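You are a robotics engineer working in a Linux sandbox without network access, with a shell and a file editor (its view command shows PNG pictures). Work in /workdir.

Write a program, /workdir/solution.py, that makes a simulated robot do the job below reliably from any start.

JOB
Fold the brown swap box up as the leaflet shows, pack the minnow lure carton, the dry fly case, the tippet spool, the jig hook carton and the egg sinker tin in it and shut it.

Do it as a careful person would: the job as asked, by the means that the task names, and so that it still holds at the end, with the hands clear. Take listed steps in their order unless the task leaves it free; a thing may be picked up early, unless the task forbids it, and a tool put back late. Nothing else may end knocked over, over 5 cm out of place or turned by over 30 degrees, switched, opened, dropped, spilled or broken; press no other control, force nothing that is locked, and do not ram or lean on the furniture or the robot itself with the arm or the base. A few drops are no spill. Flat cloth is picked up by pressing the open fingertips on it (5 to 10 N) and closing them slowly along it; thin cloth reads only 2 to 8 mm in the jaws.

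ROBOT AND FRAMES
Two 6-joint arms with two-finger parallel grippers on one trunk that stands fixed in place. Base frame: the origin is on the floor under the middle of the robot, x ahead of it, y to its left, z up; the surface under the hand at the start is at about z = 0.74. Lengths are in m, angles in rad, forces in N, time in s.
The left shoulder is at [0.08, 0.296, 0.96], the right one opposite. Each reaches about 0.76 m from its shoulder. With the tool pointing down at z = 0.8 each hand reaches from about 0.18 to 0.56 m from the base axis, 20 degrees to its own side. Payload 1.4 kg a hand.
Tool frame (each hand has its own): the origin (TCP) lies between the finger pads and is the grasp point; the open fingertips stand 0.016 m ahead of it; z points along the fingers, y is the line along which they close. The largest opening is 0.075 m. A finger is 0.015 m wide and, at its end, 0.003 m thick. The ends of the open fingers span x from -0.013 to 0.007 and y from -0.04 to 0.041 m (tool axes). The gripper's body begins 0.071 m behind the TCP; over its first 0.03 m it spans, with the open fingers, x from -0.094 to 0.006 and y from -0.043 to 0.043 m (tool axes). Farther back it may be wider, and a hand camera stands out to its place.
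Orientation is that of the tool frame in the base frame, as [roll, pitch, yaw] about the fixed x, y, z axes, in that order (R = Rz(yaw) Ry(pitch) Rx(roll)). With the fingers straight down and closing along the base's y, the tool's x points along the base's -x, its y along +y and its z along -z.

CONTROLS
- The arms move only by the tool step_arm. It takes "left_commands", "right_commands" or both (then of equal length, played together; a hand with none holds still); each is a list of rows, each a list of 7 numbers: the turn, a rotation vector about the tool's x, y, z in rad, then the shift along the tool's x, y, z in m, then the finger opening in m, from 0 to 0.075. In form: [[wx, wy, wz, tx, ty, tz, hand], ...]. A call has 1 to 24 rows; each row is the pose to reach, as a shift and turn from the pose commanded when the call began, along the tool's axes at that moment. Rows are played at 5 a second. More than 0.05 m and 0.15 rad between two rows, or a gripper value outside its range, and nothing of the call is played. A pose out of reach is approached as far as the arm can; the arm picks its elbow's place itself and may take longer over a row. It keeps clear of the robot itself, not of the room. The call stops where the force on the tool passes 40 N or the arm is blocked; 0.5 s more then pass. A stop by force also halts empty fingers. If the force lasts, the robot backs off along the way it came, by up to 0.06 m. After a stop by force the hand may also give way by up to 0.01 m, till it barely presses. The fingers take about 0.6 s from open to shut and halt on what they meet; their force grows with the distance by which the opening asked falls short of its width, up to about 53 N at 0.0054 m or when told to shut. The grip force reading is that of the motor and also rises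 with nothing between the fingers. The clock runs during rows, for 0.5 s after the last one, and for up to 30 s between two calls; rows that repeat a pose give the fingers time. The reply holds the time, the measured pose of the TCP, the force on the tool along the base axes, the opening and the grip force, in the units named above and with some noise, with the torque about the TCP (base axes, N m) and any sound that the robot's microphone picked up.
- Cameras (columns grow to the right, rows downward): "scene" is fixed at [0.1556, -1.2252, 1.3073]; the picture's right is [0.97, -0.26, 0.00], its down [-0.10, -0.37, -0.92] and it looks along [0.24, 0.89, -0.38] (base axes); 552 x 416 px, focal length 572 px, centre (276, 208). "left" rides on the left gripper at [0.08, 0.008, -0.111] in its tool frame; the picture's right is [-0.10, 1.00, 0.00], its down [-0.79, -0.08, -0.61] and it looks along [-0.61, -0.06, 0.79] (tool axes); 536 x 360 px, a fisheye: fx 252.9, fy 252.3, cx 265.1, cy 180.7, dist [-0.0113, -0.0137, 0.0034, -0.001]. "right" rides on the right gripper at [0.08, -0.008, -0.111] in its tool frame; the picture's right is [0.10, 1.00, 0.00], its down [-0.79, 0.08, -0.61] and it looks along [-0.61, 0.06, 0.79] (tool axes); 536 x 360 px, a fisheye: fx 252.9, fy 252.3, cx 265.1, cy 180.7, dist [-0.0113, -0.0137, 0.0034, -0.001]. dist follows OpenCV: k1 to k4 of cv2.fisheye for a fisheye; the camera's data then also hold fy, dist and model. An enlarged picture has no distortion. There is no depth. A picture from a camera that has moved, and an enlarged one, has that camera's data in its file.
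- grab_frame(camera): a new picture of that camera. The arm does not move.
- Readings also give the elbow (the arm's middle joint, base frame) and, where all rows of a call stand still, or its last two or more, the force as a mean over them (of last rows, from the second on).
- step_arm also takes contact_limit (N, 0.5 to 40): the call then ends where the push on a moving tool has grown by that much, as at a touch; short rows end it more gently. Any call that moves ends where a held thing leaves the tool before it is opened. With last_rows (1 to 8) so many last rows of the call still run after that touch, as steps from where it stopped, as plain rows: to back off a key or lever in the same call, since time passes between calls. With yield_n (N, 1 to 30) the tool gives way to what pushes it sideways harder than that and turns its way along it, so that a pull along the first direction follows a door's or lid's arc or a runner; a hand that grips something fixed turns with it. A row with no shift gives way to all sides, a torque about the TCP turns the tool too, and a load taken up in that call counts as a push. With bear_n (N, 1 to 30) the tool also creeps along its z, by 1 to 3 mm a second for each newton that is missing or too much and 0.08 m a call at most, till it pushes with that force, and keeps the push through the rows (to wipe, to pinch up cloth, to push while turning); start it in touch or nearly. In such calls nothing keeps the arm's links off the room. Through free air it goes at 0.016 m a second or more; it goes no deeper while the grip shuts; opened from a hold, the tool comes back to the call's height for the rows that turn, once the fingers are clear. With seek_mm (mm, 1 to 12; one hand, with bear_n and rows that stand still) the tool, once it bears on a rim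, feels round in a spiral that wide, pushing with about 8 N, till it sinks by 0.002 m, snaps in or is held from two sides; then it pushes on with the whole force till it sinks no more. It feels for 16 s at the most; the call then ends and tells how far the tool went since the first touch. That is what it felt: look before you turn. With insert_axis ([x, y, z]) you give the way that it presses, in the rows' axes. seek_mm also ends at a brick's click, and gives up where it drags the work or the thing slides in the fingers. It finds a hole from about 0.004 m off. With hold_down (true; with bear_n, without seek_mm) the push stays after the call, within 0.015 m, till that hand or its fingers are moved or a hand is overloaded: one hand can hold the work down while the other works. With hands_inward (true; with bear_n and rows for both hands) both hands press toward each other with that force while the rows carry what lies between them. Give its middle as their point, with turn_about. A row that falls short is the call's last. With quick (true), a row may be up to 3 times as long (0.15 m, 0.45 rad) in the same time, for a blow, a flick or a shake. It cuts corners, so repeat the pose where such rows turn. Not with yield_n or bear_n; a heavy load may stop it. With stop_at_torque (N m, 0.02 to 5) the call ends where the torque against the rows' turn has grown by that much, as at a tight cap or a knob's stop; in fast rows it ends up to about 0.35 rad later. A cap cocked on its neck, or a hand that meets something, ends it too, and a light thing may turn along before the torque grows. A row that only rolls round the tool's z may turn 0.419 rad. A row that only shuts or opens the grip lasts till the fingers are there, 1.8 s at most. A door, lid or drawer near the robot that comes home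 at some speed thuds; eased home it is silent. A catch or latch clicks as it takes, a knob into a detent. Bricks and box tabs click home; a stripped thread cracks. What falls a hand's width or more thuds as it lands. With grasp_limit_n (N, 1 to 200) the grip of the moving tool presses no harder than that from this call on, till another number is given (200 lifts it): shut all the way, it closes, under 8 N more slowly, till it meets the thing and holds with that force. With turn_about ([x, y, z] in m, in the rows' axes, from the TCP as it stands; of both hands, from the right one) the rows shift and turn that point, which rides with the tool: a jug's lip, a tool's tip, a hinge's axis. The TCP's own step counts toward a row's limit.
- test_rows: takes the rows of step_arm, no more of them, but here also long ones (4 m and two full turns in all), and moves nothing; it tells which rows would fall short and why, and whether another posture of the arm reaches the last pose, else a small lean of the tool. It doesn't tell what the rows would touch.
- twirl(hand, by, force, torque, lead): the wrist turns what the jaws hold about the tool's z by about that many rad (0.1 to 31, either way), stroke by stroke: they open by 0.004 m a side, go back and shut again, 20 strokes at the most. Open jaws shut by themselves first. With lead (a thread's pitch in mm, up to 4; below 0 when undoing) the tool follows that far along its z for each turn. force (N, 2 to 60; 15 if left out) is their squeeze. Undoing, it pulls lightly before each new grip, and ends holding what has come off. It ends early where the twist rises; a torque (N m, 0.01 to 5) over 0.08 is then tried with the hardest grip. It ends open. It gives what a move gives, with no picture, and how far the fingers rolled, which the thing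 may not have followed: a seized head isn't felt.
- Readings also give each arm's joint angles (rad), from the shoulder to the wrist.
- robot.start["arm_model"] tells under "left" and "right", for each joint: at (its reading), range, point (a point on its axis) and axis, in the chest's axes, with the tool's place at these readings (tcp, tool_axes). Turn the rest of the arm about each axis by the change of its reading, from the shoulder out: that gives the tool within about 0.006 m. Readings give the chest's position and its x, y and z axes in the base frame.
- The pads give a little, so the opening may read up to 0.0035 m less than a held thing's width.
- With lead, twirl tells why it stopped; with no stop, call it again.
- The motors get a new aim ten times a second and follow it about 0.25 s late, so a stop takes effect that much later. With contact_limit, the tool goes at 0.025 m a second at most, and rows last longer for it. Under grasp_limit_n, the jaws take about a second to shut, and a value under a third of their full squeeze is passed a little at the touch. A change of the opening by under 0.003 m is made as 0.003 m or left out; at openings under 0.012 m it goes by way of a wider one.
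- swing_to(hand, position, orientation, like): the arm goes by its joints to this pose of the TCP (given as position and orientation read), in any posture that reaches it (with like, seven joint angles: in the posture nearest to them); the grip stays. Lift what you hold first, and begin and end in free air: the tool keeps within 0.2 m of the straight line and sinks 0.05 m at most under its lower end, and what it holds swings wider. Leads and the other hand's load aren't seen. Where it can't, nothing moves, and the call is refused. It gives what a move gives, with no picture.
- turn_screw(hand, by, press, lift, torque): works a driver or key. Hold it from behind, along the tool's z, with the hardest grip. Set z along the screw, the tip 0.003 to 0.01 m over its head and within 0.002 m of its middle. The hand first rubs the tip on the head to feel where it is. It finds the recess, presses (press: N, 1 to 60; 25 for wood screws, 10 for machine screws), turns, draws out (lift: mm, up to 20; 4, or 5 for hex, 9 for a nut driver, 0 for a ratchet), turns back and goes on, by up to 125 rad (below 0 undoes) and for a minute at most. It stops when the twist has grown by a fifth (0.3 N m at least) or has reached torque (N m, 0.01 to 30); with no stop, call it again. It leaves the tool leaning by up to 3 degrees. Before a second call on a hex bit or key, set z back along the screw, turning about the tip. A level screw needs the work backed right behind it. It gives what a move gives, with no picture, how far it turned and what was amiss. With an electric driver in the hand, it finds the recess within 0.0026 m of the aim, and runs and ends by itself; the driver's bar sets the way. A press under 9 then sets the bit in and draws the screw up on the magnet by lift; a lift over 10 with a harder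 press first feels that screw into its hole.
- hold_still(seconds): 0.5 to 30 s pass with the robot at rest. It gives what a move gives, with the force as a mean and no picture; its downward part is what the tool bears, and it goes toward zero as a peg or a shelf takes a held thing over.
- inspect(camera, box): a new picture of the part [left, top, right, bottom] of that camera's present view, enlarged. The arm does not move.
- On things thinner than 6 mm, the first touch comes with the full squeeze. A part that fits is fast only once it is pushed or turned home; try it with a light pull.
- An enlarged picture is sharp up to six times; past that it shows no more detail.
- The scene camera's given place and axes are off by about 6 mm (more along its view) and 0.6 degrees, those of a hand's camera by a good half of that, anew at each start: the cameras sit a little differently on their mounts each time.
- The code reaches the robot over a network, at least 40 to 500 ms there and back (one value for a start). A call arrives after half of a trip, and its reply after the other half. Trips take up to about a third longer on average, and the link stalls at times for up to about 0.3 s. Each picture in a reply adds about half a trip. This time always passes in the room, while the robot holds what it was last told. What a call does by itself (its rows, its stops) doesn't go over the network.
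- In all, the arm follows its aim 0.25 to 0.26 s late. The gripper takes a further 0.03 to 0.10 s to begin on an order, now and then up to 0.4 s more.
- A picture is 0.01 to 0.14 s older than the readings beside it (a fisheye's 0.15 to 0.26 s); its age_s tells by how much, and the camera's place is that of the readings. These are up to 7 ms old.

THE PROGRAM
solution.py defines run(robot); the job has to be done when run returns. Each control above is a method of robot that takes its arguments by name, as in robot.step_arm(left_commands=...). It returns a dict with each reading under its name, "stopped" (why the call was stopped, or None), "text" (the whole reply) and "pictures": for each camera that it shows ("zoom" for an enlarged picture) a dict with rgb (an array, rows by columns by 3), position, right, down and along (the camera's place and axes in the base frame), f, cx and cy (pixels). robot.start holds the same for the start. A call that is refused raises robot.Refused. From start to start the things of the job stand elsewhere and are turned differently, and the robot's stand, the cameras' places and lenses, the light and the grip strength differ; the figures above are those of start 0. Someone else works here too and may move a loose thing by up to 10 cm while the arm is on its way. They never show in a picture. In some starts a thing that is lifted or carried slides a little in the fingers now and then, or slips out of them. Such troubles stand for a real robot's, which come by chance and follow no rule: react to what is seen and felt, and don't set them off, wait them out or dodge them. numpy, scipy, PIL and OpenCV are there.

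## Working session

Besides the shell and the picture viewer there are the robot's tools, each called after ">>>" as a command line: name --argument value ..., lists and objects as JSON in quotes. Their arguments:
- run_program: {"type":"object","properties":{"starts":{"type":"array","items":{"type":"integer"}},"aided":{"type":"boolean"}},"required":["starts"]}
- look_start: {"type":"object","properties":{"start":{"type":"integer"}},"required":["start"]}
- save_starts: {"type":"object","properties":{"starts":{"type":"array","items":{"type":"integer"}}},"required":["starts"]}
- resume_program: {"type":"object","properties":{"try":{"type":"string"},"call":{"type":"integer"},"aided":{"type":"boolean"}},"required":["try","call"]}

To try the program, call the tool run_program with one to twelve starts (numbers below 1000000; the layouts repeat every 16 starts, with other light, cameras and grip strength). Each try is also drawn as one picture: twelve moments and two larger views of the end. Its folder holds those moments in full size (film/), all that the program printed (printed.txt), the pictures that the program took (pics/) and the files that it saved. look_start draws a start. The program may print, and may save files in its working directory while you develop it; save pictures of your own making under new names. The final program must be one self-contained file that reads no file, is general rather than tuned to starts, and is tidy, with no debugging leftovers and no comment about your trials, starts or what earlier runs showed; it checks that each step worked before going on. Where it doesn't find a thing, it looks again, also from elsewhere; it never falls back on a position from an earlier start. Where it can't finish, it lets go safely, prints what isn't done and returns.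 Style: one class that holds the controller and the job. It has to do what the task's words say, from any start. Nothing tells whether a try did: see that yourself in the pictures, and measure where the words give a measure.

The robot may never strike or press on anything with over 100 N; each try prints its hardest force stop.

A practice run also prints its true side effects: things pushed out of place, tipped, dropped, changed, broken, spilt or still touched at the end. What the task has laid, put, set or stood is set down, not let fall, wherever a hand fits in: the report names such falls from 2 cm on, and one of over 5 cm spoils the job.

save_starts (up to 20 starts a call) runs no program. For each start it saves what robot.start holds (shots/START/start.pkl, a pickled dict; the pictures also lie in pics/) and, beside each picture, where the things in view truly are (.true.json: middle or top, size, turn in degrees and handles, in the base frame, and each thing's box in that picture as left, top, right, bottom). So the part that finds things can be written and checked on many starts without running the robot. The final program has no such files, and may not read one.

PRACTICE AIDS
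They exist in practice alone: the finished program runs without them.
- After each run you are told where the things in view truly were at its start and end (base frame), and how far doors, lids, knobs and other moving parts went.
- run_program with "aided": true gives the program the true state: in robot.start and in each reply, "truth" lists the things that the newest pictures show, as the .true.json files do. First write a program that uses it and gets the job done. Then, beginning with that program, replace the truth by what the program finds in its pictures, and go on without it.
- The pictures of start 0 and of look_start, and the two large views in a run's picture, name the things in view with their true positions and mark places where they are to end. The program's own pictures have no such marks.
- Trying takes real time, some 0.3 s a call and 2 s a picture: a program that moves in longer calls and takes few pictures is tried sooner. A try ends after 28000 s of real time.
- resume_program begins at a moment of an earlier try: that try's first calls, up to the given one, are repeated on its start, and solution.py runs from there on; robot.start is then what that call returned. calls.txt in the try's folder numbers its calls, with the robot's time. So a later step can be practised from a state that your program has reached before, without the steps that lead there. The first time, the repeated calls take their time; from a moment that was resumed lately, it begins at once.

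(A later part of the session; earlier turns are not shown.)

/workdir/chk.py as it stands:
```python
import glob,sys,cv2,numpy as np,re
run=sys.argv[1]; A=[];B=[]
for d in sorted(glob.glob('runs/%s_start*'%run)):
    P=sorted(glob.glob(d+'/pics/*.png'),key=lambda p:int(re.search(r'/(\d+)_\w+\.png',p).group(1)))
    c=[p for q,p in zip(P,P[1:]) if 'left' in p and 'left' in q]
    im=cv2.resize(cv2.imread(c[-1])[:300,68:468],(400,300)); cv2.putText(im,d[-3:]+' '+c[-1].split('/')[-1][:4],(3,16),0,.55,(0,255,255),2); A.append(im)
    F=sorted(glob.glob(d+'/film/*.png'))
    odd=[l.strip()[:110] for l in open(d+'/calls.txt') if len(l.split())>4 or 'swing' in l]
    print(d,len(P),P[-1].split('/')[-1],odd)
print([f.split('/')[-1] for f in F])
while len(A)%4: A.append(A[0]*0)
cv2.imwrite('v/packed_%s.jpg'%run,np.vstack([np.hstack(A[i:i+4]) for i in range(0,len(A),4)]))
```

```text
truly, at the start (base frame, m): brown swap box middle [0.5, -0.14, 0.741], turned -180.0 degrees; minnow lure carton middle [0.618, 0.172, 0.76], turned -89.0 degrees; brown swap box inside top [0.5, -0.142, 0.743], turned -180.0 degrees; dry fly case middle [0.532, 0.21, 0.757], turned -89.0 degrees; tippet spool middle [0.403, 0.249, 0.757], turned -157.0 degrees; jig hook carton middle [0.534, 0.118, 0.757], turned -89.0 degrees; egg sinker tin middle [0.433, 0.094, 0.758], turned 47.0 degrees; brown swap box right side middle [0.377, -0.14, 0.741], turned to 0.0 degrees (shut 90.0, open 0.0); brown swap box right front ear middle [0.377, -0.035, 0.741], turned to -0.0 degrees (shut 90.0, open 0.0); brown swap box right back ear middle [0.377, -0.243, 0.741], turned to 0.0 degrees (shut 90.0, open 0.0); brown swap box front wall middle [0.5, -0.037, 0.741], turned to -0.0 degrees (shut 90.0,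 open 0.0); brown swap box back wall middle [0.5, -0.244, 0.741], turned to -0.0 degrees (shut 90.0, open 0.0); brown swap box right lid wing middle [0.387, -0.344, 0.741], turned to 0.0 degrees (shut 90.0, open 0.0); brown swap box wall top middle [0.5, -0.012, 0.741], turned to -0.0 degrees (shut 90.0, open 0.0); brown swap box inner wall middle [0.5, 0.012, 0.741], turned to 0.0 degrees (shut 90.0, open 0.0); brown swap box lid middle [0.5, -0.342, 0.741], turned to 0.0 degrees (shut 90.0, open 0.0)
truly, at the end (base frame, m): brown swap box middle [0.424, -0.077, 0.741], turned -179.0 degrees; brown swap box inside top [0.424, -0.079, 0.743], turned -179.0 degrees; brown swap box right back ear middle [0.348, -0.157, 0.763], turned to 89.3 degrees (shut 90.0, open 0.0); brown swap box back wall middle [0.426, -0.16, 0.763], turned to 87.0 degrees (shut 90.0, open 0.0); swap goods board middle [0.513, 0.17, 0.744], turned -89.0 degrees; brown swap box right lid wing middle [0.326, -0.083, 0.768], turned to 87.4 degrees (shut 90.0, open 0.0); brown swap box lid middle [0.424, -0.084, 0.785], turned to 92.7 degrees (shut 90.0, open 0.0); brown swap box right side middle [0.323, -0.079, 0.763], turned to 89.7 degrees (shut 90.0, open 0.0)
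truly, parts that move: brown swap box right side turns from 90 (shut) to 0 (open) degrees: 0 at the start, 0 to 140.2 on the way, 89.7 at the end; brown swap box right front ear turns from 90 (shut) to 0 (open) degrees: -0 at the start, -12.3 to 154.6 on the way, 89.5 at the end; brown swap box right back ear turns from 90 (shut) to 0 (open) degrees: 0 at the start, -12.3 to 158.1 on the way, 89.3 at the end; brown swap box front wall turns from 90 (shut) to 0 (open) degrees: -0 at the start, -0.6 to 90.8 on the way, 89.3 at the end; brown swap box back wall turns from 90 (shut) to 0 (open) degrees: -0 at the start, -0 to 90.8 on the way, 87 at the end; brown swap box right lid wing turns from 90 (shut) to 0 (open) degrees: 0 at the start, -0.6 to 146.5 on the way, 87.4 at the end; brown swap box wall top turns from 90 (shut) to 0 (open) degrees: -0 at the start, -0 to 97.9 on the way, 82.9 at the end; brown swap box inner wall turns from 90 (shut) to 0 (open) degrees: 0 at the start, -1.6 to 107.5 on the way, 96.1 at the end
The box is folded, packed and shut.

start 320006: the program ran to its end; ended at 1410 s after 779 calls; force stops 0; side effects: none; picture: runs/074_start320006/film.png
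truly, at the start (base frame, m): brown swap box middle [0.45, -0.14, 0.741], turned -180.0 degrees; minnow lure carton middle [0.559, 0.173, 0.76], turned -91.0 degrees; brown swap box inside top [0.45, -0.142, 0.743], turned -180.0 degrees; dry fly case middle [0.474, 0.213, 0.757], turned -91.0 degrees; tippet spool middle [0.317, 0.251, 0.757], turned -160.0 degrees; jig hook carton middle [0.473, 0.121, 0.757], turned -91.0 degrees; egg sinker tin middle [0.552, 0.266, 0.758], turned 179.0 degrees; brown swap box right side middle [0.327, -0.14, 0.741], turned to 0.0 degrees (shut 90.0, open 0.0); brown swap box right front ear middle [0.327, -0.035, 0.741], turned to -0.0 degrees (shut 90.0, open 0.0); brown swap box right back ear middle [0.327, -0.243, 0.741], turned to 0.0 degrees (shut 90.0, open 0.0); brown swap box front wall middle [0.45, -0.037, 0.741], turned to -0.0 degrees (shut 90.0, open 0.0); brown swap box wall top middle [0.45, -0.012, 0.741], turned to -0.0 degrees (shut 90.0, open 0.0); brown swap box inner wall middle [0.45, 0.012, 0.741], turned to 0.0 degrees (shut 90.0, open 0.0); brown swap box back wall middle [0.45, -0.244, 0.741], turned to -0.0 degrees (shut 90.0, open 0.0); brown swap box right lid wing middle [0.337, -0.344, 0.741], turned to 0.0 degrees (shut 90.0, open 0.0); brown swap box left side middle [0.573, -0.14, 0.741], turned to 0.0 degrees (shut 90.0, open 0.0)
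truly, at the end (base frame, m): brown swap box middle [0.411, -0.081, 0.741], turned -178.0 degrees; brown swap box inside top [0.411, -0.082, 0.743], turned -178.0 degrees; brown swap box right back ear middle [0.336, -0.161, 0.763], turned to 89.3 degrees (shut 90.0, open 0.0); swap goods board middle [0.454, 0.174, 0.744], turned -91.0 degrees; brown swap box back wall middle [0.413, -0.163, 0.763], turned to 87.0 degrees (shut 90.0, open 0.0); brown swap box right lid wing middle [0.313, -0.088, 0.768], turned to 87.4 degrees (shut 90.0, open 0.0); brown swap box lid middle [0.411, -0.088, 0.784], turned to 93.0 degrees (shut 90.0, open 0.0); brown swap box right side middle [0.309, -0.084, 0.763], turned to 89.6 degrees (shut 90.0, open 0.0)
truly, parts that move: brown swap box right side turns from 90 (shut) to 0 (open) degrees: 0 at the start, 0 to 138.5 on the way, 89.6 at the end; brown swap box right front ear turns from 90 (shut) to 0 (open) degrees: -0 at the start, -8.6 to 157.2 on the way, 89.5 at the end; brown swap box right back ear turns from 90 (shut) to 0 (open) degrees: 0 at the start, -8.5 to 152.6 on the way, 89.3 at the end; brown swap box front wall turns from 90 (shut) to 0 (open) degrees: -0 at the start, -0.6 to 90.9 on the way, 89.4 at the end; brown swap box wall top turns from 90 (shut) to 0 (open) degrees: -0 at the start, -0 to 96.9 on the way, 82.8 at the end; brown swap box inner wall turns from 90 (shut) to 0 (open) degrees: 0 at the start, 0 to 107.7 on the way, 96.1 at the end; brown swap box back wall turns from 90 (shut) to 0 (open) degrees: -0 at the start, -0 to 90.6 on the way, 87 at the end; brown swap box right lid wing turns from 90 (shut) to 0 (open) degrees: 0 at the start, -0.8 to 146.6 on the way, 87.4 at the end
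The box is folded, packed and shut.

start 320008: the program ran to its end; ended at 1458 s after 874 calls; force stops 0; side effects: none; picture: runs/074_start320008/film.png
truly, at the start (base frame, m): brown swap box middle [0.5, -0.24, 0.741], turned -180.0 degrees; minnow lure carton middle [0.606, 0.083, 0.76], turned -87.0 degrees; brown swap box inside top [0.5, -0.242, 0.743], turned -180.0 degrees; dry fly case middle [0.519, 0.118, 0.757], turned -87.0 degrees; tippet spool middle [0.438, 0.162, 0.757], turned 106.0 degrees; jig hook carton middle [0.524, 0.027, 0.757], turned -87.0 degrees; egg sinker tin middle [0.459, -0.011, 0.758], turned 98.0 degrees; brown swap box right side middle [0.377, -0.24, 0.741], turned to 0.0 degrees (shut 90.0, open 0.0); brown swap box right front ear middle [0.377, -0.135, 0.741], turned to -0.0 degrees (shut 90.0, open 0.0); brown swap box right back ear middle [0.377, -0.343, 0.741], turned to 0.0 degrees (shut 90.0, open 0.0); brown swap box front wall middle [0.5, -0.137, 0.741], turned to -0.0 degrees (shut 90.0, open 0.0); brown swap box wall top middle [0.5, -0.112, 0.741], turned to -0.0 degrees (shut 90.0, open 0.0); brown swap box back wall middle [0.5, -0.344, 0.741], turned to -0.0 degrees (shut 90.0, open 0.0); brown swap box inner wall middle [0.5, -0.088, 0.741], turned to 0.0 degrees (shut 90.0, open 0.0); swap goods board middle [0.501, 0.077, 0.744], turned -87.0 degrees; brown swap box right lid wing middle [0.387, -0.444, 0.741], turned to 0.0 degrees (shut 90.0, open 0.0)
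truly, at the end (base frame, m): brown swap box middle [0.395, -0.168, 0.741], turned 171.0 degrees; brown swap box inside top [0.395, -0.169, 0.743], turned 171.0 degrees; brown swap box back wall middle [0.383, -0.249, 0.763], turned to 87.0 degrees (shut 90.0, open 0.0); brown swap box right back ear middle [0.307, -0.234, 0.763], turned to 89.4 degrees (shut 90.0, open 0.0); brown swap box lid middle [0.394, -0.175, 0.785], turned to 92.7 degrees (shut 90.0, open 0.0); brown swap box right lid wing middle [0.298, -0.157, 0.768], turned to 87.8 degrees (shut 90.0, open 0.0); brown swap box right side middle [0.295, -0.152, 0.763], turned to 90.6 degrees (shut 90.0, open 0.0); brown swap box left side middle [0.496, -0.183, 0.763], turned to 89.1 degrees (shut 90.0, open 0.0); brown swap box wall top middle [0.407, -0.09, 0.785], turned to 81.3 degrees (shut 90.0, open 0.0); brown swap box lid flap middle [0.405, -0.098, 0.768], turned to 86.7 degrees (shut 90.0, open 0.0); brown swap box inner wall middle [0.406, -0.094, 0.764], turned to 97.6 degrees (shut 90.0, open 0.0); brown swap box front wall middle [0.407, -0.087, 0.763], turned to 89.4 degrees (shut 90.0, open 0.0)
truly, parts that move: brown swap box right side turns from 90 (shut) to 0 (open) degrees: 0 at the start, 0 to 140.6 on the way, 90.6 at the end; brown swap box right front ear turns from 90 (shut) to 0 (open) degrees: -0 at the start, -13.1 to 155.8 on the way, 89.6 at the end; brown swap box right back ear turns from 90 (shut) to 0 (open) degrees: 0 at the start, -13.1 to 151.8 on the way, 89.4 at the end; brown swap box front wall turns from 90 (shut) to 0 (open) degrees: -0 at the start, -1.5 to 91 on the way, 89.4 at the end; brown swap box wall top turns from 90 (shut) to 0 (open) degrees: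 -0 at the start, -0.3 to 97.4 on the way, 81.3 at the end; brown swap box back wall turns from 90 (shut) to 0 (open) degrees: -0 at the start, -0 to 90.6 on the way, 87 at the end; brown swap box inner wall turns from 90 (shut) to 0 (open) degrees: 0 at the start, -0.1 to 107.3 on the way, 97.6 at the end; brown swap box right lid wing turns from 90 (shut) to 0 (open) degrees: 0 at the start, -0.1 to 147.5 on the way, 87.8 at the end
The box is folded, packed and shut.

start 320010: the program ran to its end; ended at 1614 s after 1037 calls; force stops 1, the hardest at 40 N; side effects: none; picture: runs/074_start320010/film.png
truly, at the start (base frame, m): brown swap box middle [0.35, -0.19, 0.741], turned -180.0 degrees; minnow lure carton middle [0.455, 0.13, 0.76], turned -90.0 degrees; brown swap box inside top [0.35, -0.192, 0.743], turned -180.0 degrees; dry fly case middle [0.37, 0.17, 0.757], turned -90.0 degrees; tippet spool middle [0.452, 0.041, 0.757], turned 84.0 degrees; jig hook carton middle [0.37, 0.078, 0.757], turned -90.0 degrees; egg sinker tin middle [0.266, 0.142, 0.758], turned 81.0 degrees; swap goods board middle [0.35, 0.13, 0.744], turned -90.0 degrees; brown swap box front wall middle [0.35, -0.087, 0.741], turned to -0.0 degrees (shut 90.0, open 0.0); brown swap box wall top middle [0.35, -0.062, 0.741], turned to -0.0 degrees (shut 90.0, open 0.0); brown swap box right front ear middle [0.227, -0.085, 0.741], turned to -0.0 degrees (shut 90.0, open 0.0); brown swap box inner wall middle [0.35, -0.038, 0.741], turned to 0.0 degrees (shut 90.0, open 0.0); brown swap box right side middle [0.227, -0.19, 0.741], turned to 0.0 degrees (shut 90.0, open 0.0); brown swap box back wall middle [0.35, -0.294, 0.741], turned to -0.0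 degrees (shut 90.0, open 0.0); brown swap box left front ear middle [0.473, -0.085, 0.741], turned to -0.0 degrees (shut 90.0, open 0.0); brown swap box left side middle [0.473, -0.19, 0.741], turned to 0.0 degrees (shut 90.0, open 0.0)
truly, at the end (base frame, m): brown swap box middle [0.404, -0.171, 0.741], turned 173.0 degrees; brown swap box inside top [0.404, -0.173, 0.743], turned 173.0 degrees; brown swap box right back ear middle [0.318, -0.24, 0.763], turned to 89.3 degrees (shut 90.0, open 0.0); brown swap box back wall middle [0.394, -0.254, 0.763], turned to 87.0 degrees (shut 90.0, open 0.0); brown swap box lid middle [0.403, -0.179, 0.785], turned to 92.8 degrees (shut 90.0, open 0.0); brown swap box right lid wing middle [0.306, -0.164, 0.768], turned to 87.4 degrees (shut 90.0, open 0.0); brown swap box right side middle [0.303, -0.159, 0.763], turned to 89.5 degrees (shut 90.0, open 0.0); swap goods board middle [0.35, 0.13, 0.744], turned -90.0 degrees; brown swap box left side middle [0.505, -0.183, 0.763], turned to 89.1 degrees (shut 90.0, open 0.0); brown swap box wall top middle [0.413, -0.093, 0.785], turned to 80.7 degrees (shut 90.0, open 0.0); brown swap box lid flap middle [0.412, -0.102, 0.768], turned to 86.6 degrees (shut 90.0, open 0.0); box leaflet middle [0.643, -0.231, 0.873], turned -89.0 degrees; brown swap box right front ear middle [0.339, -0.085, 0.763], turned to 89.5 degrees (shut 90.0, open 0.0); brown swap box inner wall middle [0.413, -0.097, 0.765], turned to 98.2 degrees (shut 90.0, open 0.0); brown swap box front wall middle [0.413, -0.09, 0.763], turned to 89.4 degrees (shut 90.0, open 0.0)
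truly, parts that move: brown swap box front wall turns from 90 (shut) to 0 (open) degrees: -0 at the start, -1.2 to 90.9 on the way, 89.4 at the end; brown swap box wall top turns from 90 (shut) to 0 (open) degrees: -0 at the start, -0 to 98.6 on the way, 80.7 at the end; brown swap box right front ear turns from 90 (shut) to 0 (open) degrees: -0 at the start, -13.6 to 154.5 on the way, 89.5 at the end; brown swap box inner wall turns from 90 (shut) to 0 (open) degrees: 0 at the start, 0 to 109 on the way, 98.2 at the end; brown swap box right side turns from 90 (shut) to 0 (open) degrees: 0 at the start, 0 to 140.8 on the way, 89.5 at the end; brown swap box back wall turns from 90 (shut) to 0 (open) degrees: -0 at the start, -0.1 to 90.7 on the way, 87 at the end; brown swap box left front ear turns from 90 (shut) to 0 (open) degrees: -0 at the start, -21 to 148.6 on the way, 89.5 at the end; brown swap box left side turns from 90 (shut) to 0 (open) degrees: 0 at the start, 0 to 143.4 on the way, 89.1 at the end
The box is folded, packed and shut.

start 320012: the program ran to its end; ended at 1443 s after 756 calls; force stops 0; side effects: none; picture: runs/074_start320012/film.png
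truly, at the start (base frame, m): brown swap box middle [0.5, -0.24, 0.741], turned -180.0 degrees; minnow lure carton middle [0.605, 0.08, 0.76], turned -90.0 degrees; brown swap box inside top [0.5, -0.242, 0.743], turned -180.0 degrees; dry fly case middle [0.52, 0.12, 0.757], turned -90.0 degrees; tippet spool middle [0.418, 0.174, 0.757], turned -19.0 degrees; jig hook carton middle [0.52, 0.028, 0.757], turned -90.0 degrees; egg sinker tin middle [0.435, 0.091, 0.758], turned -160.0 degrees; swap goods board middle [0.5, 0.08, 0.744], turned -90.0 degrees; brown swap box right front ear middle [0.377, -0.135, 0.741], turned to -0.0 degrees (shut 90.0, open 0.0); brown swap box right side middle [0.377, -0.24, 0.741], turned to 0.0 degrees (shut 90.0, open 0.0); brown swap box right back ear middle [0.377, -0.343, 0.741], turned to 0.0 degrees (shut 90.0, open 0.0); brown swap box front wall middle [0.5, -0.137, 0.741], turned to -0.0 degrees (shut 90.0, open 0.0); brown swap box wall top middle [0.5, -0.112, 0.741], turned to -0.0 degrees (shut 90.0, open 0.0); brown swap box inner wall middle [0.5, -0.088, 0.741], turned to 0.0 degrees (shut 90.0, open 0.0); brown swap box back wall middle [0.5, -0.344, 0.741], turned to -0.0 degrees (shut 90.0, open 0.0); brown swap box right lid wing middle [0.387, -0.444, 0.741], turned to 0.0 degrees (shut 90.0, open 0.0)
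truly, at the end (base frame, m): brown swap box middle [0.386, -0.177, 0.741], turned 170.0 degrees; brown swap box inside top [0.386, -0.179, 0.743], turned 170.0 degrees; brown swap box back wall middle [0.373, -0.259, 0.763], turned to 87.0 degrees (shut 90.0, open 0.0); brown swap box right back ear middle [0.297, -0.242, 0.763], turned to 89.3 degrees (shut 90.0, open 0.0); brown swap box lid middle [0.385, -0.185, 0.785], turned to 92.9 degrees (shut 90.0, open 0.0); brown swap box right lid wing middle [0.289, -0.165, 0.768], turned to 87.6 degrees (shut 90.0, open 0.0); brown swap box right side middle [0.286, -0.161, 0.763], turned to 89.4 degrees (shut 90.0, open 0.0); brown swap box left side middle [0.487, -0.194, 0.763], turned to 89.1 degrees (shut 90.0, open 0.0); brown swap box wall top middle [0.399, -0.1, 0.785], turned to 81.2 degrees (shut 90.0, open 0.0); brown swap box lid flap middle [0.398, -0.108, 0.767], turned to 86.5 degrees (shut 90.0, open 0.0); brown swap box inner wall middle [0.399, -0.104, 0.764], turned to 97.8 degrees (shut 90.0, open 0.0); brown swap box right front ear middle [0.326, -0.088, 0.763], turned to 89.5 degrees (shut 90.0, open 0.0); brown swap box front wall middle [0.4, -0.097, 0.763], turned to 89.4 degrees (shut 90.0, open 0.0)
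truly, parts that move: brown swap box right front ear turns from 90 (shut) to 0 (open) degrees: -0 at the start, -18.1 to 154.1 on the way, 89.5 at the end; brown swap box right side turns from 90 (shut) to 0 (open) degrees: 0 at the start, 0 to 142.4 on the way, 89.4 at the end; brown swap box right back ear turns from 90 (shut) to 0 (open) degrees: 0 at the start, -18 to 149.4 on the way, 89.3 at the end; brown swap box front wall turns from 90 (shut) to 0 (open) degrees: -0 at the start, -0.5 to 90.9 on the way, 89.4 at the end; brown swap box wall top turns from 90 (shut) to 0 (open) degrees: -0 at the start, -0 to 97.5 on the way, 81.2 at the end; brown swap box inner wall turns from 90 (shut) to 0 (open) degrees: 0 at the start, 0 to 107.3 on the way, 97.8 at the end; brown swap box back wall turns from 90 (shut) to 0 (open) degrees: -0 at the start, -0.1 to 90.6 on the way, 87 at the end; brown swap box right lid wing turns from 90 (shut) to 0 (open) degrees: 0 at the start, -0.8 to 147.1 on the way, 87.6 at the end
The box is folded, packed and shut.

start 320015: the program ran to its end; ended at 1247 s after 688 calls; force stops 0; side effects: none; picture: runs/074_start320015/film.png
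truly, at the start (base frame, m): brown swap box middle [0.4, -0.09, 0.741], turned -180.0 degrees; minnow lure carton middle [0.505, 0.23, 0.76], turned -90.0 degrees; brown swap box inside top [0.4, -0.092, 0.743], turned -180.0 degrees; dry fly case middle [0.42, 0.27, 0.757], turned -90.0 degrees; tippet spool middle [0.49, 0.136, 0.757], turned 102.0 degrees; jig hook carton middle [0.42, 0.178, 0.757], turned -90.0 degrees; egg sinker tin middle [0.339, 0.27, 0.758], turned 23.0 degrees; brown swap box right side middle [0.277, -0.09, 0.741], turned to 0.0 degrees (shut 90.0, open 0.0); swap goods board middle [0.4, 0.23, 0.744], turned -90.0 degrees; brown swap box right front ear middle [0.277, 0.015, 0.741], turned to -0.0 degrees (shut 90.0, open 0.0); brown swap box front wall middle [0.4, 0.013, 0.741], turned to -0.0 degrees (shut 90.0, open 0.0); brown swap box right back ear middle [0.277, -0.193, 0.741], turned to 0.0 degrees (shut 90.0, open 0.0); brown swap box back wall middle [0.4, -0.194, 0.741], turned to -0.0 degrees (shut 90.0, open 0.0); brown swap box wall top middle [0.4, 0.038, 0.741], turned to -0.0 degrees (shut 90.0, open 0.0); brown swap box inner wall middle [0.4, 0.062, 0.741], turned to 0.0 degrees (shut 90.0, open 0.0); brown swap box left side middle [0.523, -0.09, 0.741], turned to 0.0 degrees (shut 90.0, open 0.0)
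truly, at the end (base frame, m): brown swap box middle [0.416, -0.097, 0.741], turned -178.0 degrees; brown swap box inside top [0.416, -0.099, 0.743], turned -178.0 degrees; swap goods board middle [0.4, 0.23, 0.744], turned -90.0 degrees; brown swap box right back ear middle [0.342, -0.178, 0.763], turned to 89.4 degrees (shut 90.0, open 0.0); brown swap box back wall middle [0.419, -0.179, 0.763], turned to 87.0 degrees (shut 90.0, open 0.0); brown swap box right lid wing middle [0.318, -0.104, 0.768], turned to 87.6 degrees (shut 90.0, open 0.0); brown swap box lid middle [0.416, -0.104, 0.784], turned to 92.9 degrees (shut 90.0, open 0.0); brown swap box right side middle [0.315, -0.1, 0.763], turned to 90.4 degrees (shut 90.0, open 0.0)
truly, parts that move: brown swap box right side turns from 90 (shut) to 0 (open) degrees: 0 at the start, 0 to 138.2 on the way, 90.4 at the end; brown swap box right front ear turns from 90 (shut) to 0 (open) degrees: -0 at the start, -7.9 to 155.1 on the way, 89.6 at the end; brown swap box front wall turns from 90 (shut) to 0 (open) degrees: -0 at the start, -0.4 to 90.9 on the way, 89.3 at the end; brown swap box right back ear turns from 90 (shut) to 0 (open) degrees: 0 at the start, -7.9 to 148.9 on the way, 89.4 at the end; brown swap box back wall turns from 90 (shut) to 0 (open) degrees: -0 at the start, -0 to 90.6 on the way, 87 at the end; brown swap box wall top turns from 90 (shut) to 0 (open) degrees: -0 at the start, -0 to 97.6 on the way, 83.3 at the end; brown swap box inner wall turns from 90 (shut) to 0 (open) degrees: 0 at the start, 0 to 109.2 on the way, 95.7 at the end; brown swap box left side turns from 90 (shut) to 0 (open) degrees: 0 at the start, 0 to 144 on the way, 88.8 at the end
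The box is folded, packed and shut.
```

```bash
cd /workdir; cmp solution.py bak/solution_074.py && echo same; python3 chk.py 074; ls runs/074_start320005/film; ls runs/074_start320005/pics | grep png | sort -n | tr '\n' ' '
```

```text
same
runs/074_start320000 161 754_left.png ['337 614.9 s swing_to', '338 615.6 s swing_to', '341 619.6 s swing_to', '342 620.4 s swing_to']
runs/074_start320001 188 913_left.png ['437 969.7 s swing_to', '438 970.9 s swing_to', '441 976.8 s swing_to', '442 977.9 s swing_to']
runs/074_start320003 162 806_left.png ['337 726.8 s swing_to', '338 727.8 s swing_to', '341 732.6 s swing_to', '342 733.7 s swing_to', '345 738.8 s swing_to', '346 739.8 s swing_to']
runs/074_start320005 187 901_left.png ['403 711.5 s swing_to', '404 712.3 s swing_to', '438 781.9 s swing_to', '439 782.6 s swing_to', '443 788.5 s swing_to', '444 789.3 s swing_to']
runs/074_start320006 169 836_left.png ['379 694.7 s swing_to', '380 695.5 s swing_to', '601 1142.2 s swing_to', '602 1143.0 s swing_to']
runs/074_start320008 193 933_left.png ['404 699.2 s swing_to', '405 700.0 s swing_to', '408 704.0 s swing_to', '409 704.8 s swing_to', '412 709.1 s swing_to', '413 709.9 s swing_to']
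runs/074_start320010 239 1098_left.png ['588 886.6 s swing_to', '589 887.4 s swing_to', '593 892.8 s swing_to', '594 893.6 s swing_to']
runs/074_start320012 168 813_left.png ['354 701.6 s swing_to', '355 702.5 s swing_to', '358 706.9 s swing_to', '359 707.8 s swing_to', '362 711.2 s swing_to', '363 712.1 s swing_to', '366 716.7 s swing_to', '367 717.6 s swing_to']
runs/074_start320013 169 824_left.png ['356 700.1 s swing_to', '357 701.0 s swing_to', '360 705.5 s swing_to', '361 706.5 s swing_to']
runs/074_start320014 201 990_left.png ['454 814.9 s swing_to', '455 815.7 s swing_to', '458 819.7 s swing_to', '459 820.5 s swing_to', '462 824.5 s swing_to', '463 825.4 s swing_to', '676 1256.0 s swing_to', '677 1256.8 s swing_to']
runs/074_start320015 152 742_left.png ['323 608.2 s swing_to', '324 609.0 s swing_to', '327 612.9 s swing_to', '328 613.7 s swing_to']
runs/074_start320030 204 1041_left.png ['450 908.4 s swing_to', '451 909.4 s swing_to', '455 915.8 s swing_to', '456 916.8 s swing_to', '658 1363.5 s swing_to', '659 1364.5 s swing_to', '716 1443.1 s swing_to', '717 1444.0 s swing_to', '786 1536.7 s swing_to', '787 1537.7 s swing_to']
['00_0s.png', '01_53s.png', '02_91s.png', '03_155s.png', '04_252s.png', '05_419s.png', '06_623s.png', '07_862s.png', '08_1068s.png', '09_1316s.png', '10_1539s.png', '11_1863s.png']
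00_0s.png
01_38s.png
02_79s.png
03_131s.png
04_186s.png
05_273s.png
06_483s.png
07_705s.png
08_935s.png
09_1109s.png
10_1296s.png
11_1444s.png
000_left.png 000_right.png 000_scene.png 005_right.png 008_right.png 012_right.png 017_right.png 021_right.png 024_right.png 028_right.png 031_zoom.png 033_right.png 050_zoom.png 052_right.png 055_zoom.png 057_right.png 074_zoom.png 076_right.png 079_zoom.png 081_right.png 096_zoom.png 098_right.png 103_left.png 108_left.png 112_left.png 115_left.png 119_left.png 122_left.png 126_left.png 128_left.png 131_left.png 135_left.png 138_zoom.png 140_right.png 151_zoom.png 154_right.png 156_zoom.png 158_right.png 174_zoom.png 176_right.png 178_zoom.png 180_right.png 196_zoom.png 198_right.png 202_zoom.png 204_left.png 209_zoom.png 211_right.png 241_zoom.png 243_right.png 249_zoom.png 251_right.png 261_zoom.png 263_right.png 267_zoom.png 269_left.png 274_zoom.png 276_right.png 302_zoom.png 304_right.png 306_zoom.png 308_right.png 315_zoom.png 317_right.png 319_zoom.png 321_right.png 323_zoom.png 325_right.png 332_zoom.png 334_right.png 336_zoom.png 338_right.png 345_zoom.png 347_right.png 353_zoom.png 355_right.png 361_zoom.png 363_left.png 370_zoom.png 372_left.png 374_zoom.png 376_left.png 379_zoom.png 381_left.png 383_zoom.png 385_left.png 392_zoom.png 394_left.png 401_zoom.png 403_right.png 411_zoom.png 413_left.png 421_zoom.png 423_left.png 425_zoom.png 427_left.png 455_zoom.png 457_left.png 459_zoom.png 461_left.png 464_zoom.png 466_left.png 504_zoom.png 506_left.png 513_zoom.png 515_left.png 526_zoom.png 528_right.png 538_zoom.png 540_right.png 547_zoom.png 549_left.png 552_zoom.png 554_left.png 571_zoom.png 573_left.png 575_right.png 578_zoom.png 580_left.png 587_zoom.png 589_right.png 599_zoom.png 601_right.png 602_zoom.png 604_right.png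 608_zoom.png 610_right.png 620_zoom.png 622_right.png 624_zoom.png 626_right.png 627_zoom.png 629_right.png 633_zoom.png 635_right.png 644_zoom.png 646_right.png 649_zoom.png 651_right.png 652_zoom.png 654_right.png 655_zoom.png 657_right.png 662_zoom.png 664_left.png 666_left.png 669_left.png 672_left.png 673_zoom.png 676_left.png 679_left.png 683_left.png 686_left.png 703_zoom.png 714_left.png 717_left.png 720_left.png 734_zoom.png 745_left.png 749_left.png 752_left.png 755_left.png 768_zoom.png 778_left.png 781_left.png 784_left.png 793_zoom.png 805_left.png 808_left.png 811_left.png 817_left.png 830_zoom.png 840_left.png 842_left.png 845_left.png 848_zoom.png 850_left.png 853_zoom.png 855_left.png 870_zoom.png 872_left.png 884_zoom.png 886_left.png 889_zoom.png 891_left.png 899_zoom.png 901_left.png 
```

View /workdir/runs/074_start320005/film.png

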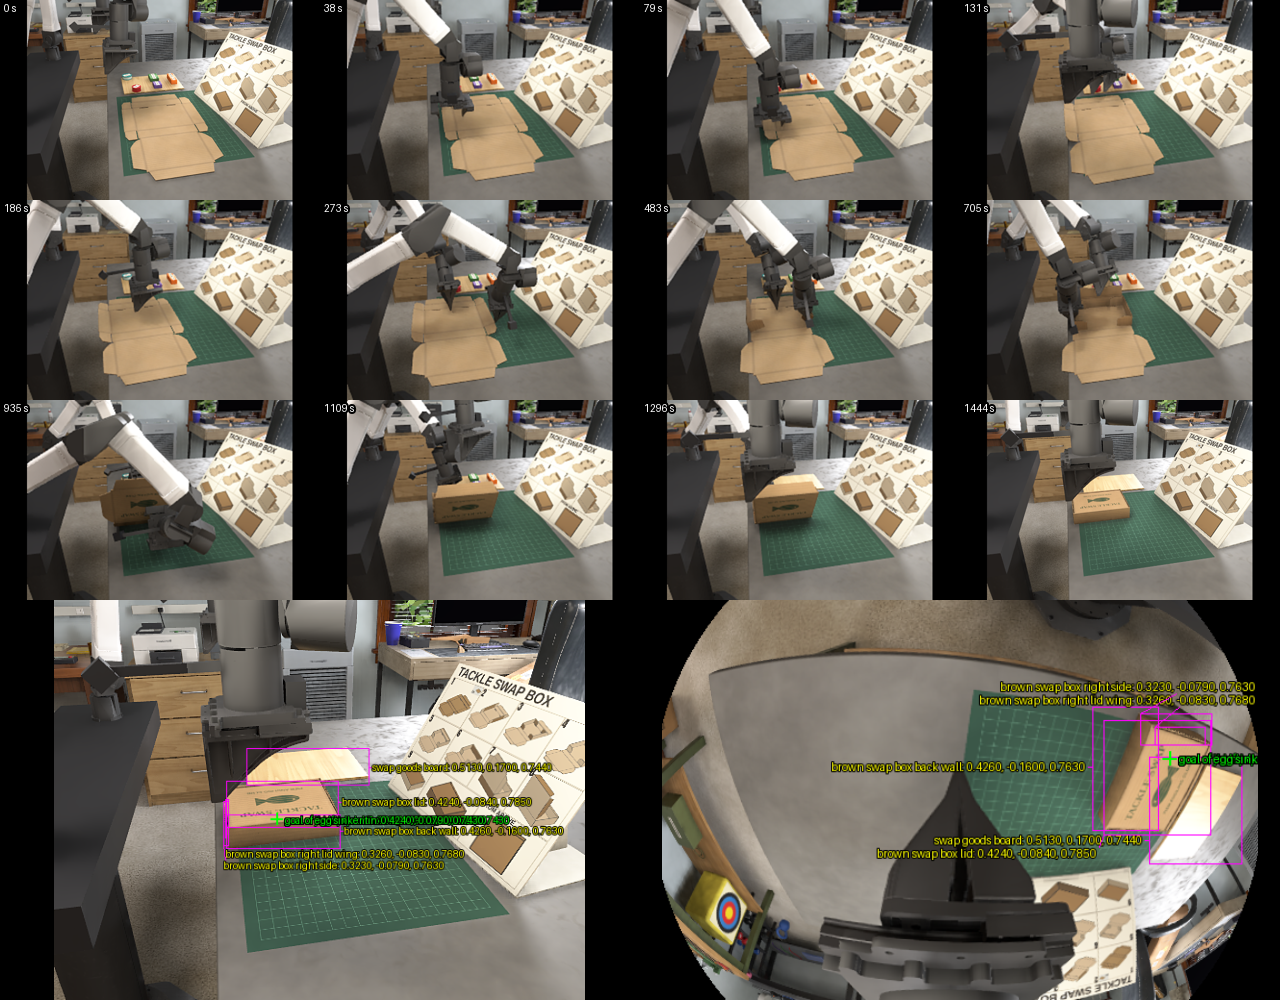

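View /workdir/v/packed_074.jpg

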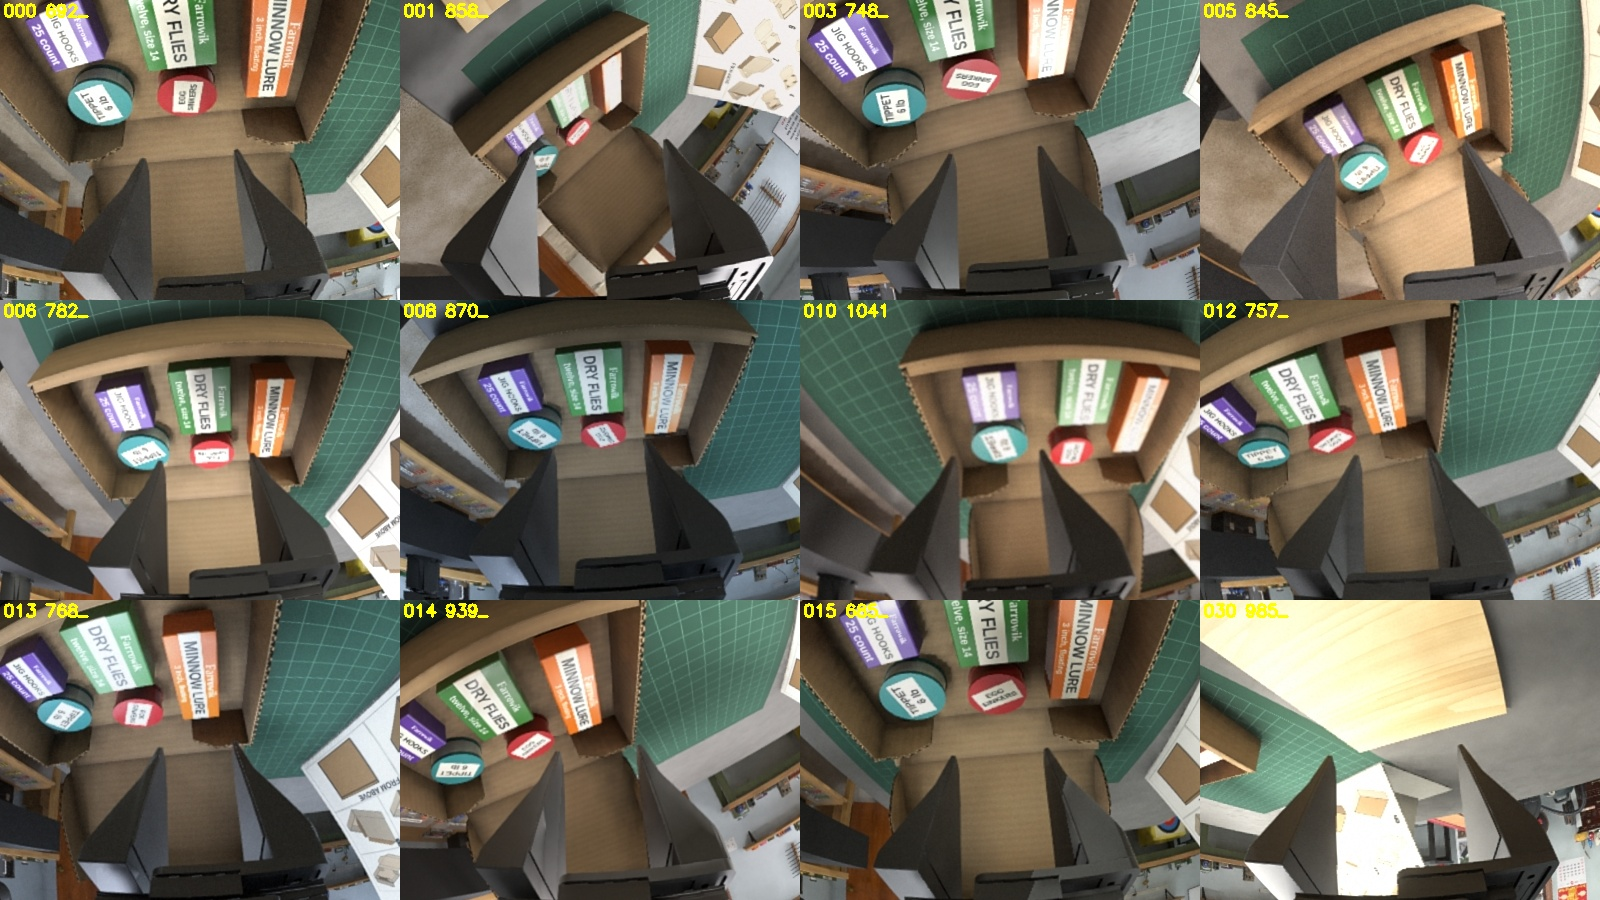

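```bash
cd /workdir && sed -n 385,450p runs/074_start320005/calls.txt | tr '\n' ';'; echo; sed -n '/def front_paths\|def raise_front\|def make_room/,$p' src/c_fold.py | head -230; ls runs/074_start320030/pics | grep png | sort -n | tail -28 | tr '\n' ' '
```

```text
385 690.5 s step_arm;386 691.5 s step_arm;387 692.5 s step_arm;388 693.4 s step_arm;389 694.7 s step_arm;390 696.0 s step_arm;391 697.1 s step_arm;392 698.0 s step_arm;393 699.0 s step_arm;394 700.6 s step_arm;395 701.5 s step_arm;396 702.5 s step_arm;397 703.5 s step_arm;398 704.8 s step_arm;399 706.1 s step_arm;400 707.3 s step_arm;401 708.3 s step_arm;402 710.8 s step_arm;403 711.5 s swing_to;404 712.3 s swing_to;405 713.9 s step_arm;406 716.1 s step_arm;407 717.0 s step_arm;408 717.8 s step_arm;409 719.8 s step_arm;410 721.1 s step_arm;411 721.1 s inspect;412 722.0 s step_arm;413 722.0 s grab_frame;414 738.0 s step_arm;415 738.0 s inspect;416 738.9 s step_arm;417 739.0 s grab_frame;418 758.6 s step_arm;419 758.7 s inspect;420 759.5 s step_arm;421 759.6 s grab_frame;422 765.4 s step_arm;423 766.1 s step_arm;424 767.1 s step_arm;425 768.1 s step_arm;426 769.4 s step_arm;427 770.1 s step_arm;428 771.1 s step_arm;429 772.1 s step_arm;430 773.1 s step_arm;431 774.6 s step_arm;432 775.5 s step_arm;433 776.5 s step_arm;434 777.5 s step_arm;435 778.3 s step_arm;436 779.5 s step_arm;437 781.1 s step_arm;438 781.9 s swing_to;439 782.6 s swing_to;440 784.2 s step_arm;441 785.4 s step_arm;442 787.7 s step_arm;443 788.5 s swing_to;444 789.3 s swing_to;445 790.9 s step_arm;446 793.0 s step_arm;447 795.2 s step_arm;448 797.6 s step_arm;449 798.5 s step_arm;450 799.3 s step_arm;
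    def make_room(self, paths):
        """Hold the tray by its near side where the left hand has room for some paths. If the right hand is in their
        way everywhere, it first slides the tray to where it can take a grip that leans farther off."""
        if self.arms["right"].gap < 0.001 or not self.arms["right"].wrench.any():
            self.grip_side()
        if self.best_fit("left", paths())[0] < 0.002 or self.x[0] < self.home[0] - 0.094:
            self.withdraw("left")
            if self.arrange("right", YAWS, left=paths) < -0.002:
                self.arrange("right", YAWS, right=lambda: self.side_grips([36]))
                self.grip_side()
                self.arrange("right", YAWS, left=paths)

    def under_front(self, R, angle, radius, force=0.0, ahead=0.0):
        """The pose in which the shut fingers lift the front wall from outside."""
        crease = self.crease("front")
        tip = crease.point + radius * crease.radial(angle) - 0.002 * crease.onward(angle) + ahead * crease.out
        return pose(tip, R, 0, force * crease.onward(angle))

    def lifting_paths(self):
        """Ways to get a finger under the front wall and swing it up."""
        span = 0.075 if self.angle("top") + self.angle("inner") < 45 else 0.038
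        for pitch in (0, 10, 20, 30):
            R = self.facing(rx(-40) @ ry(-pitch) @ DOWN)
            sweep = [(angle, min(span, np.interp(angle, (18, 60), (0.075, 0.05))), 0.5 + angle / 40)
                     for angle in range(25, 96, 10)]
            stages = (38, 0.155), (19, 0.124), (18, span - 0.005), *sweep, (60, 0.06), (60, 0.07, 0, 0.05)
            yield [self.under_front(R, *stage) for stage in stages]

    def raise_front(self):
        """Lift the blank by its near side, get a finger under the front wall and raise it."""
        poses = self.approach("left", self.lifting_paths)
        spot, R = self.aimed("right")
        self.move("left", *poses[:2])
        self.move("right", pose(), pose(spot + 0.04 * UP, rot(self.crease("front").axis * 0.12) @ R), step=0.01)
        self.move("left", poses[2], step=0.01)
        self.probe("left", "under")
        self.move("right", pose(spot, R), pose(force=-20 * UP), step=0.008)
        self.move("left", *poses[3:-2], step=0.005)
        self.probe("left", "upright")
        self.move("left", *poses[-2:], step=0.012)
        self.relax(2, "top", "inner")
        self.look("left", front=(0, 44, 60))

    def roll_paths(self):
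        """Ways to stand the front wall up and turn its upper part over the ears, between the fingers."""
        def over(bend):
            top = np.interp(bend, (0, 20, 105, 150, 180), (0, 10, 95, 97, 80))
            spot = vec(0, np.interp(bend, (50, 100), (0.157, 0.16)), 0)
            tip, normal = self.on_panel("inner", spot, front=90, top=top, inner=bend - top)
            tilt, ahead = np.interp(bend, (0, 70, 90, 130, 170), (40, 35, 28, 18, 0)), self.box_frame()[1][:, 1]
            span = np.interp(bend, (60, 80), (0.094, 0.083)) - self.local(tip)[1]
            gap = np.interp(bend, (15, 60), (0, 1)) * span / cos(tilt)
            down = np.interp(bend, (100, 120, 150), (6, 7, 3))
            inward = np.interp(bend, (60, 80, 120, 150), (0, 4, 4, 1))
            force = np.interp(bend, (0, 30), (2, 6)) * normal if bend < 65 else -down * UP - inward * ahead
            return pose(tip, self.facing(rx(-tilt) @ ry(-pitch) @ DOWN), gap, force, finger=-1)

        def sprung(angle, back=0.0, force=0.0):
            held, turn = over(bent), rot(crease.axis * math.radians(angle - 90))
            tip = crease.point + turn @ (held.p - back * held.R[:, 2] - crease.point)
            return pose(tip, turn @ held.R, held.gap + 0.012 * (force == 0), force * crease.onward(angle), finger=-1)

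        crease, start = self.crease("front"), min(self.angle("front"), 80)
        bent = np.clip(self.angle("top") + self.angle("inner") - 25, 60, 110)
        for pitch in (0, 10, 20, 25, 30, 38):
            R = self.facing(rx(-40) @ ry(-pitch) @ DOWN)
            if self.angle("top") + self.angle("inner") < 55:
                bends, poses = range(0, 141, 10), [self.under_front(R, start, 0.075, ahead=0.045)]
                poses += [self.under_front(R, angle, radius, force) for angle, radius, force in (
                    (start, 0.06, 0), (start / 2 + 45, 0.052, 1.5), (95, 0.05, 2.9), (86, 0.05, 0.5), (86, 0.074, 0.5))]
            else:
                bends, poses = np.maximum(range(0, 141, 10), bent), [sprung(start, 0.06), sprung(start)]
                poses += [sprung(angle, force=5) for angle in np.linspace(start, 90, 4)]
            locking = [pose(self.world((0, 0.078, 0.004)), self.facing(rx(tilt) @ ry(-pitch) @ DOWN), 0.01)
                       for tilt in (0, 6)]
            yield [*poses, *map(over, bends), *locking]

    def roll_front(self):
        poses = self.approach("left", self.roll_paths)
        self.move("left", *poses[:6], step=0.006)
        self.follow("left", poses[6:13])
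        self.follow("left", poses[13:-2], limit=14, guided=self.box_frame()[1][:, 1])
        return poses[-2].R

    def lock_front(self, R):
        """Slide the fingers down both walls to the base, squeeze the walls together there and rock the hand,
        which works the inner one down, till its tabs click."""
        across, foot, gap = self.box_frame()[1][:, 0], self.world((0, 0.083, 0.004)), 0.029
        for tilt in (3, 6, 6, 8, 4, 8, 6, 8, 4, 8, 6, 8):
            self.move("left", pose(gap=gap), *[pose(foot, R, gap, -13 * UP, finger=1)] * 3, step=0.008)
            self.probe("left", "down")
            spot, rocked = self.world((0, 0.078, 0.004)), rot(across * math.radians(tilt)) @ R
            self.move("left", *[pose(spot, R, 0, -8 * UP)] * 4, *[pose(spot, rocked, 0, -8 * UP)] * 3)
            self.probe("left", "squeeze")
            if self.clicked or self.arms["left"].gap < 0.005:
                break
            gap = 0.018 if self.arms["left"].gap < 0.012 else 0.029
        self.move("left", pose(R=R))
        self.lift_off("left", 0.03)

    def fold_front(self):
        """Raise the front wall and turn it over the ears, till the inner wall's tabs click into their slots."""
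        self.clicked = self.clicked and self.angle("front") > 30
        for _ in range(6):
            if self.clicked:
                break
            if self.angle("sideF") < 79 or not self.nudged:
                self.make_room(self.squaring_paths)
                self.square_side()
            if self.angle("front") < 30:
                self.make_room(self.lifting_paths)
                self.raise_front()
                continue
            self.make_room(self.roll_paths)
            self.lock_front(self.roll_front())
            if not self.clicked:
                self.expect("top", 52, 1)
                self.relax(5, "sideF")
                self.look("left", front=(10, 55, 92), inner=(-50, 65, 130))
        if not self.clicked:
            raise RuntimeError("the front wall does not lock")
        for name, angle in dict(front=90, top=81, inner=98, fearF=90, fearN=90, sideF=89.5, sideN=89.5).items():
            self.expect(name, angle, 0.5)
        self.withdraw("right")
        self.press("left", (0, 0.078, 0.045), [lean(-45, tilt, -80) for tilt in (10, 25, 40)], 22)
        self.lift_off("left")
923_zoom.png 934_left.png 937_left.png 940_left.png 944_left.png 955_zoom.png 966_left.png 968_left.png 972_left.png 975_left.png 976_zoom.png 979_left.png 982_left.png 985_left.png 986_zoom.png 989_left.png 992_zoom.png 994_left.png 997_zoom.png 999_left.png 1008_zoom.png 1010_left.png 1025_zoom.png 1027_left.png 1030_zoom.png 1032_left.png 1039_zoom.png 1041_left.png 
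```

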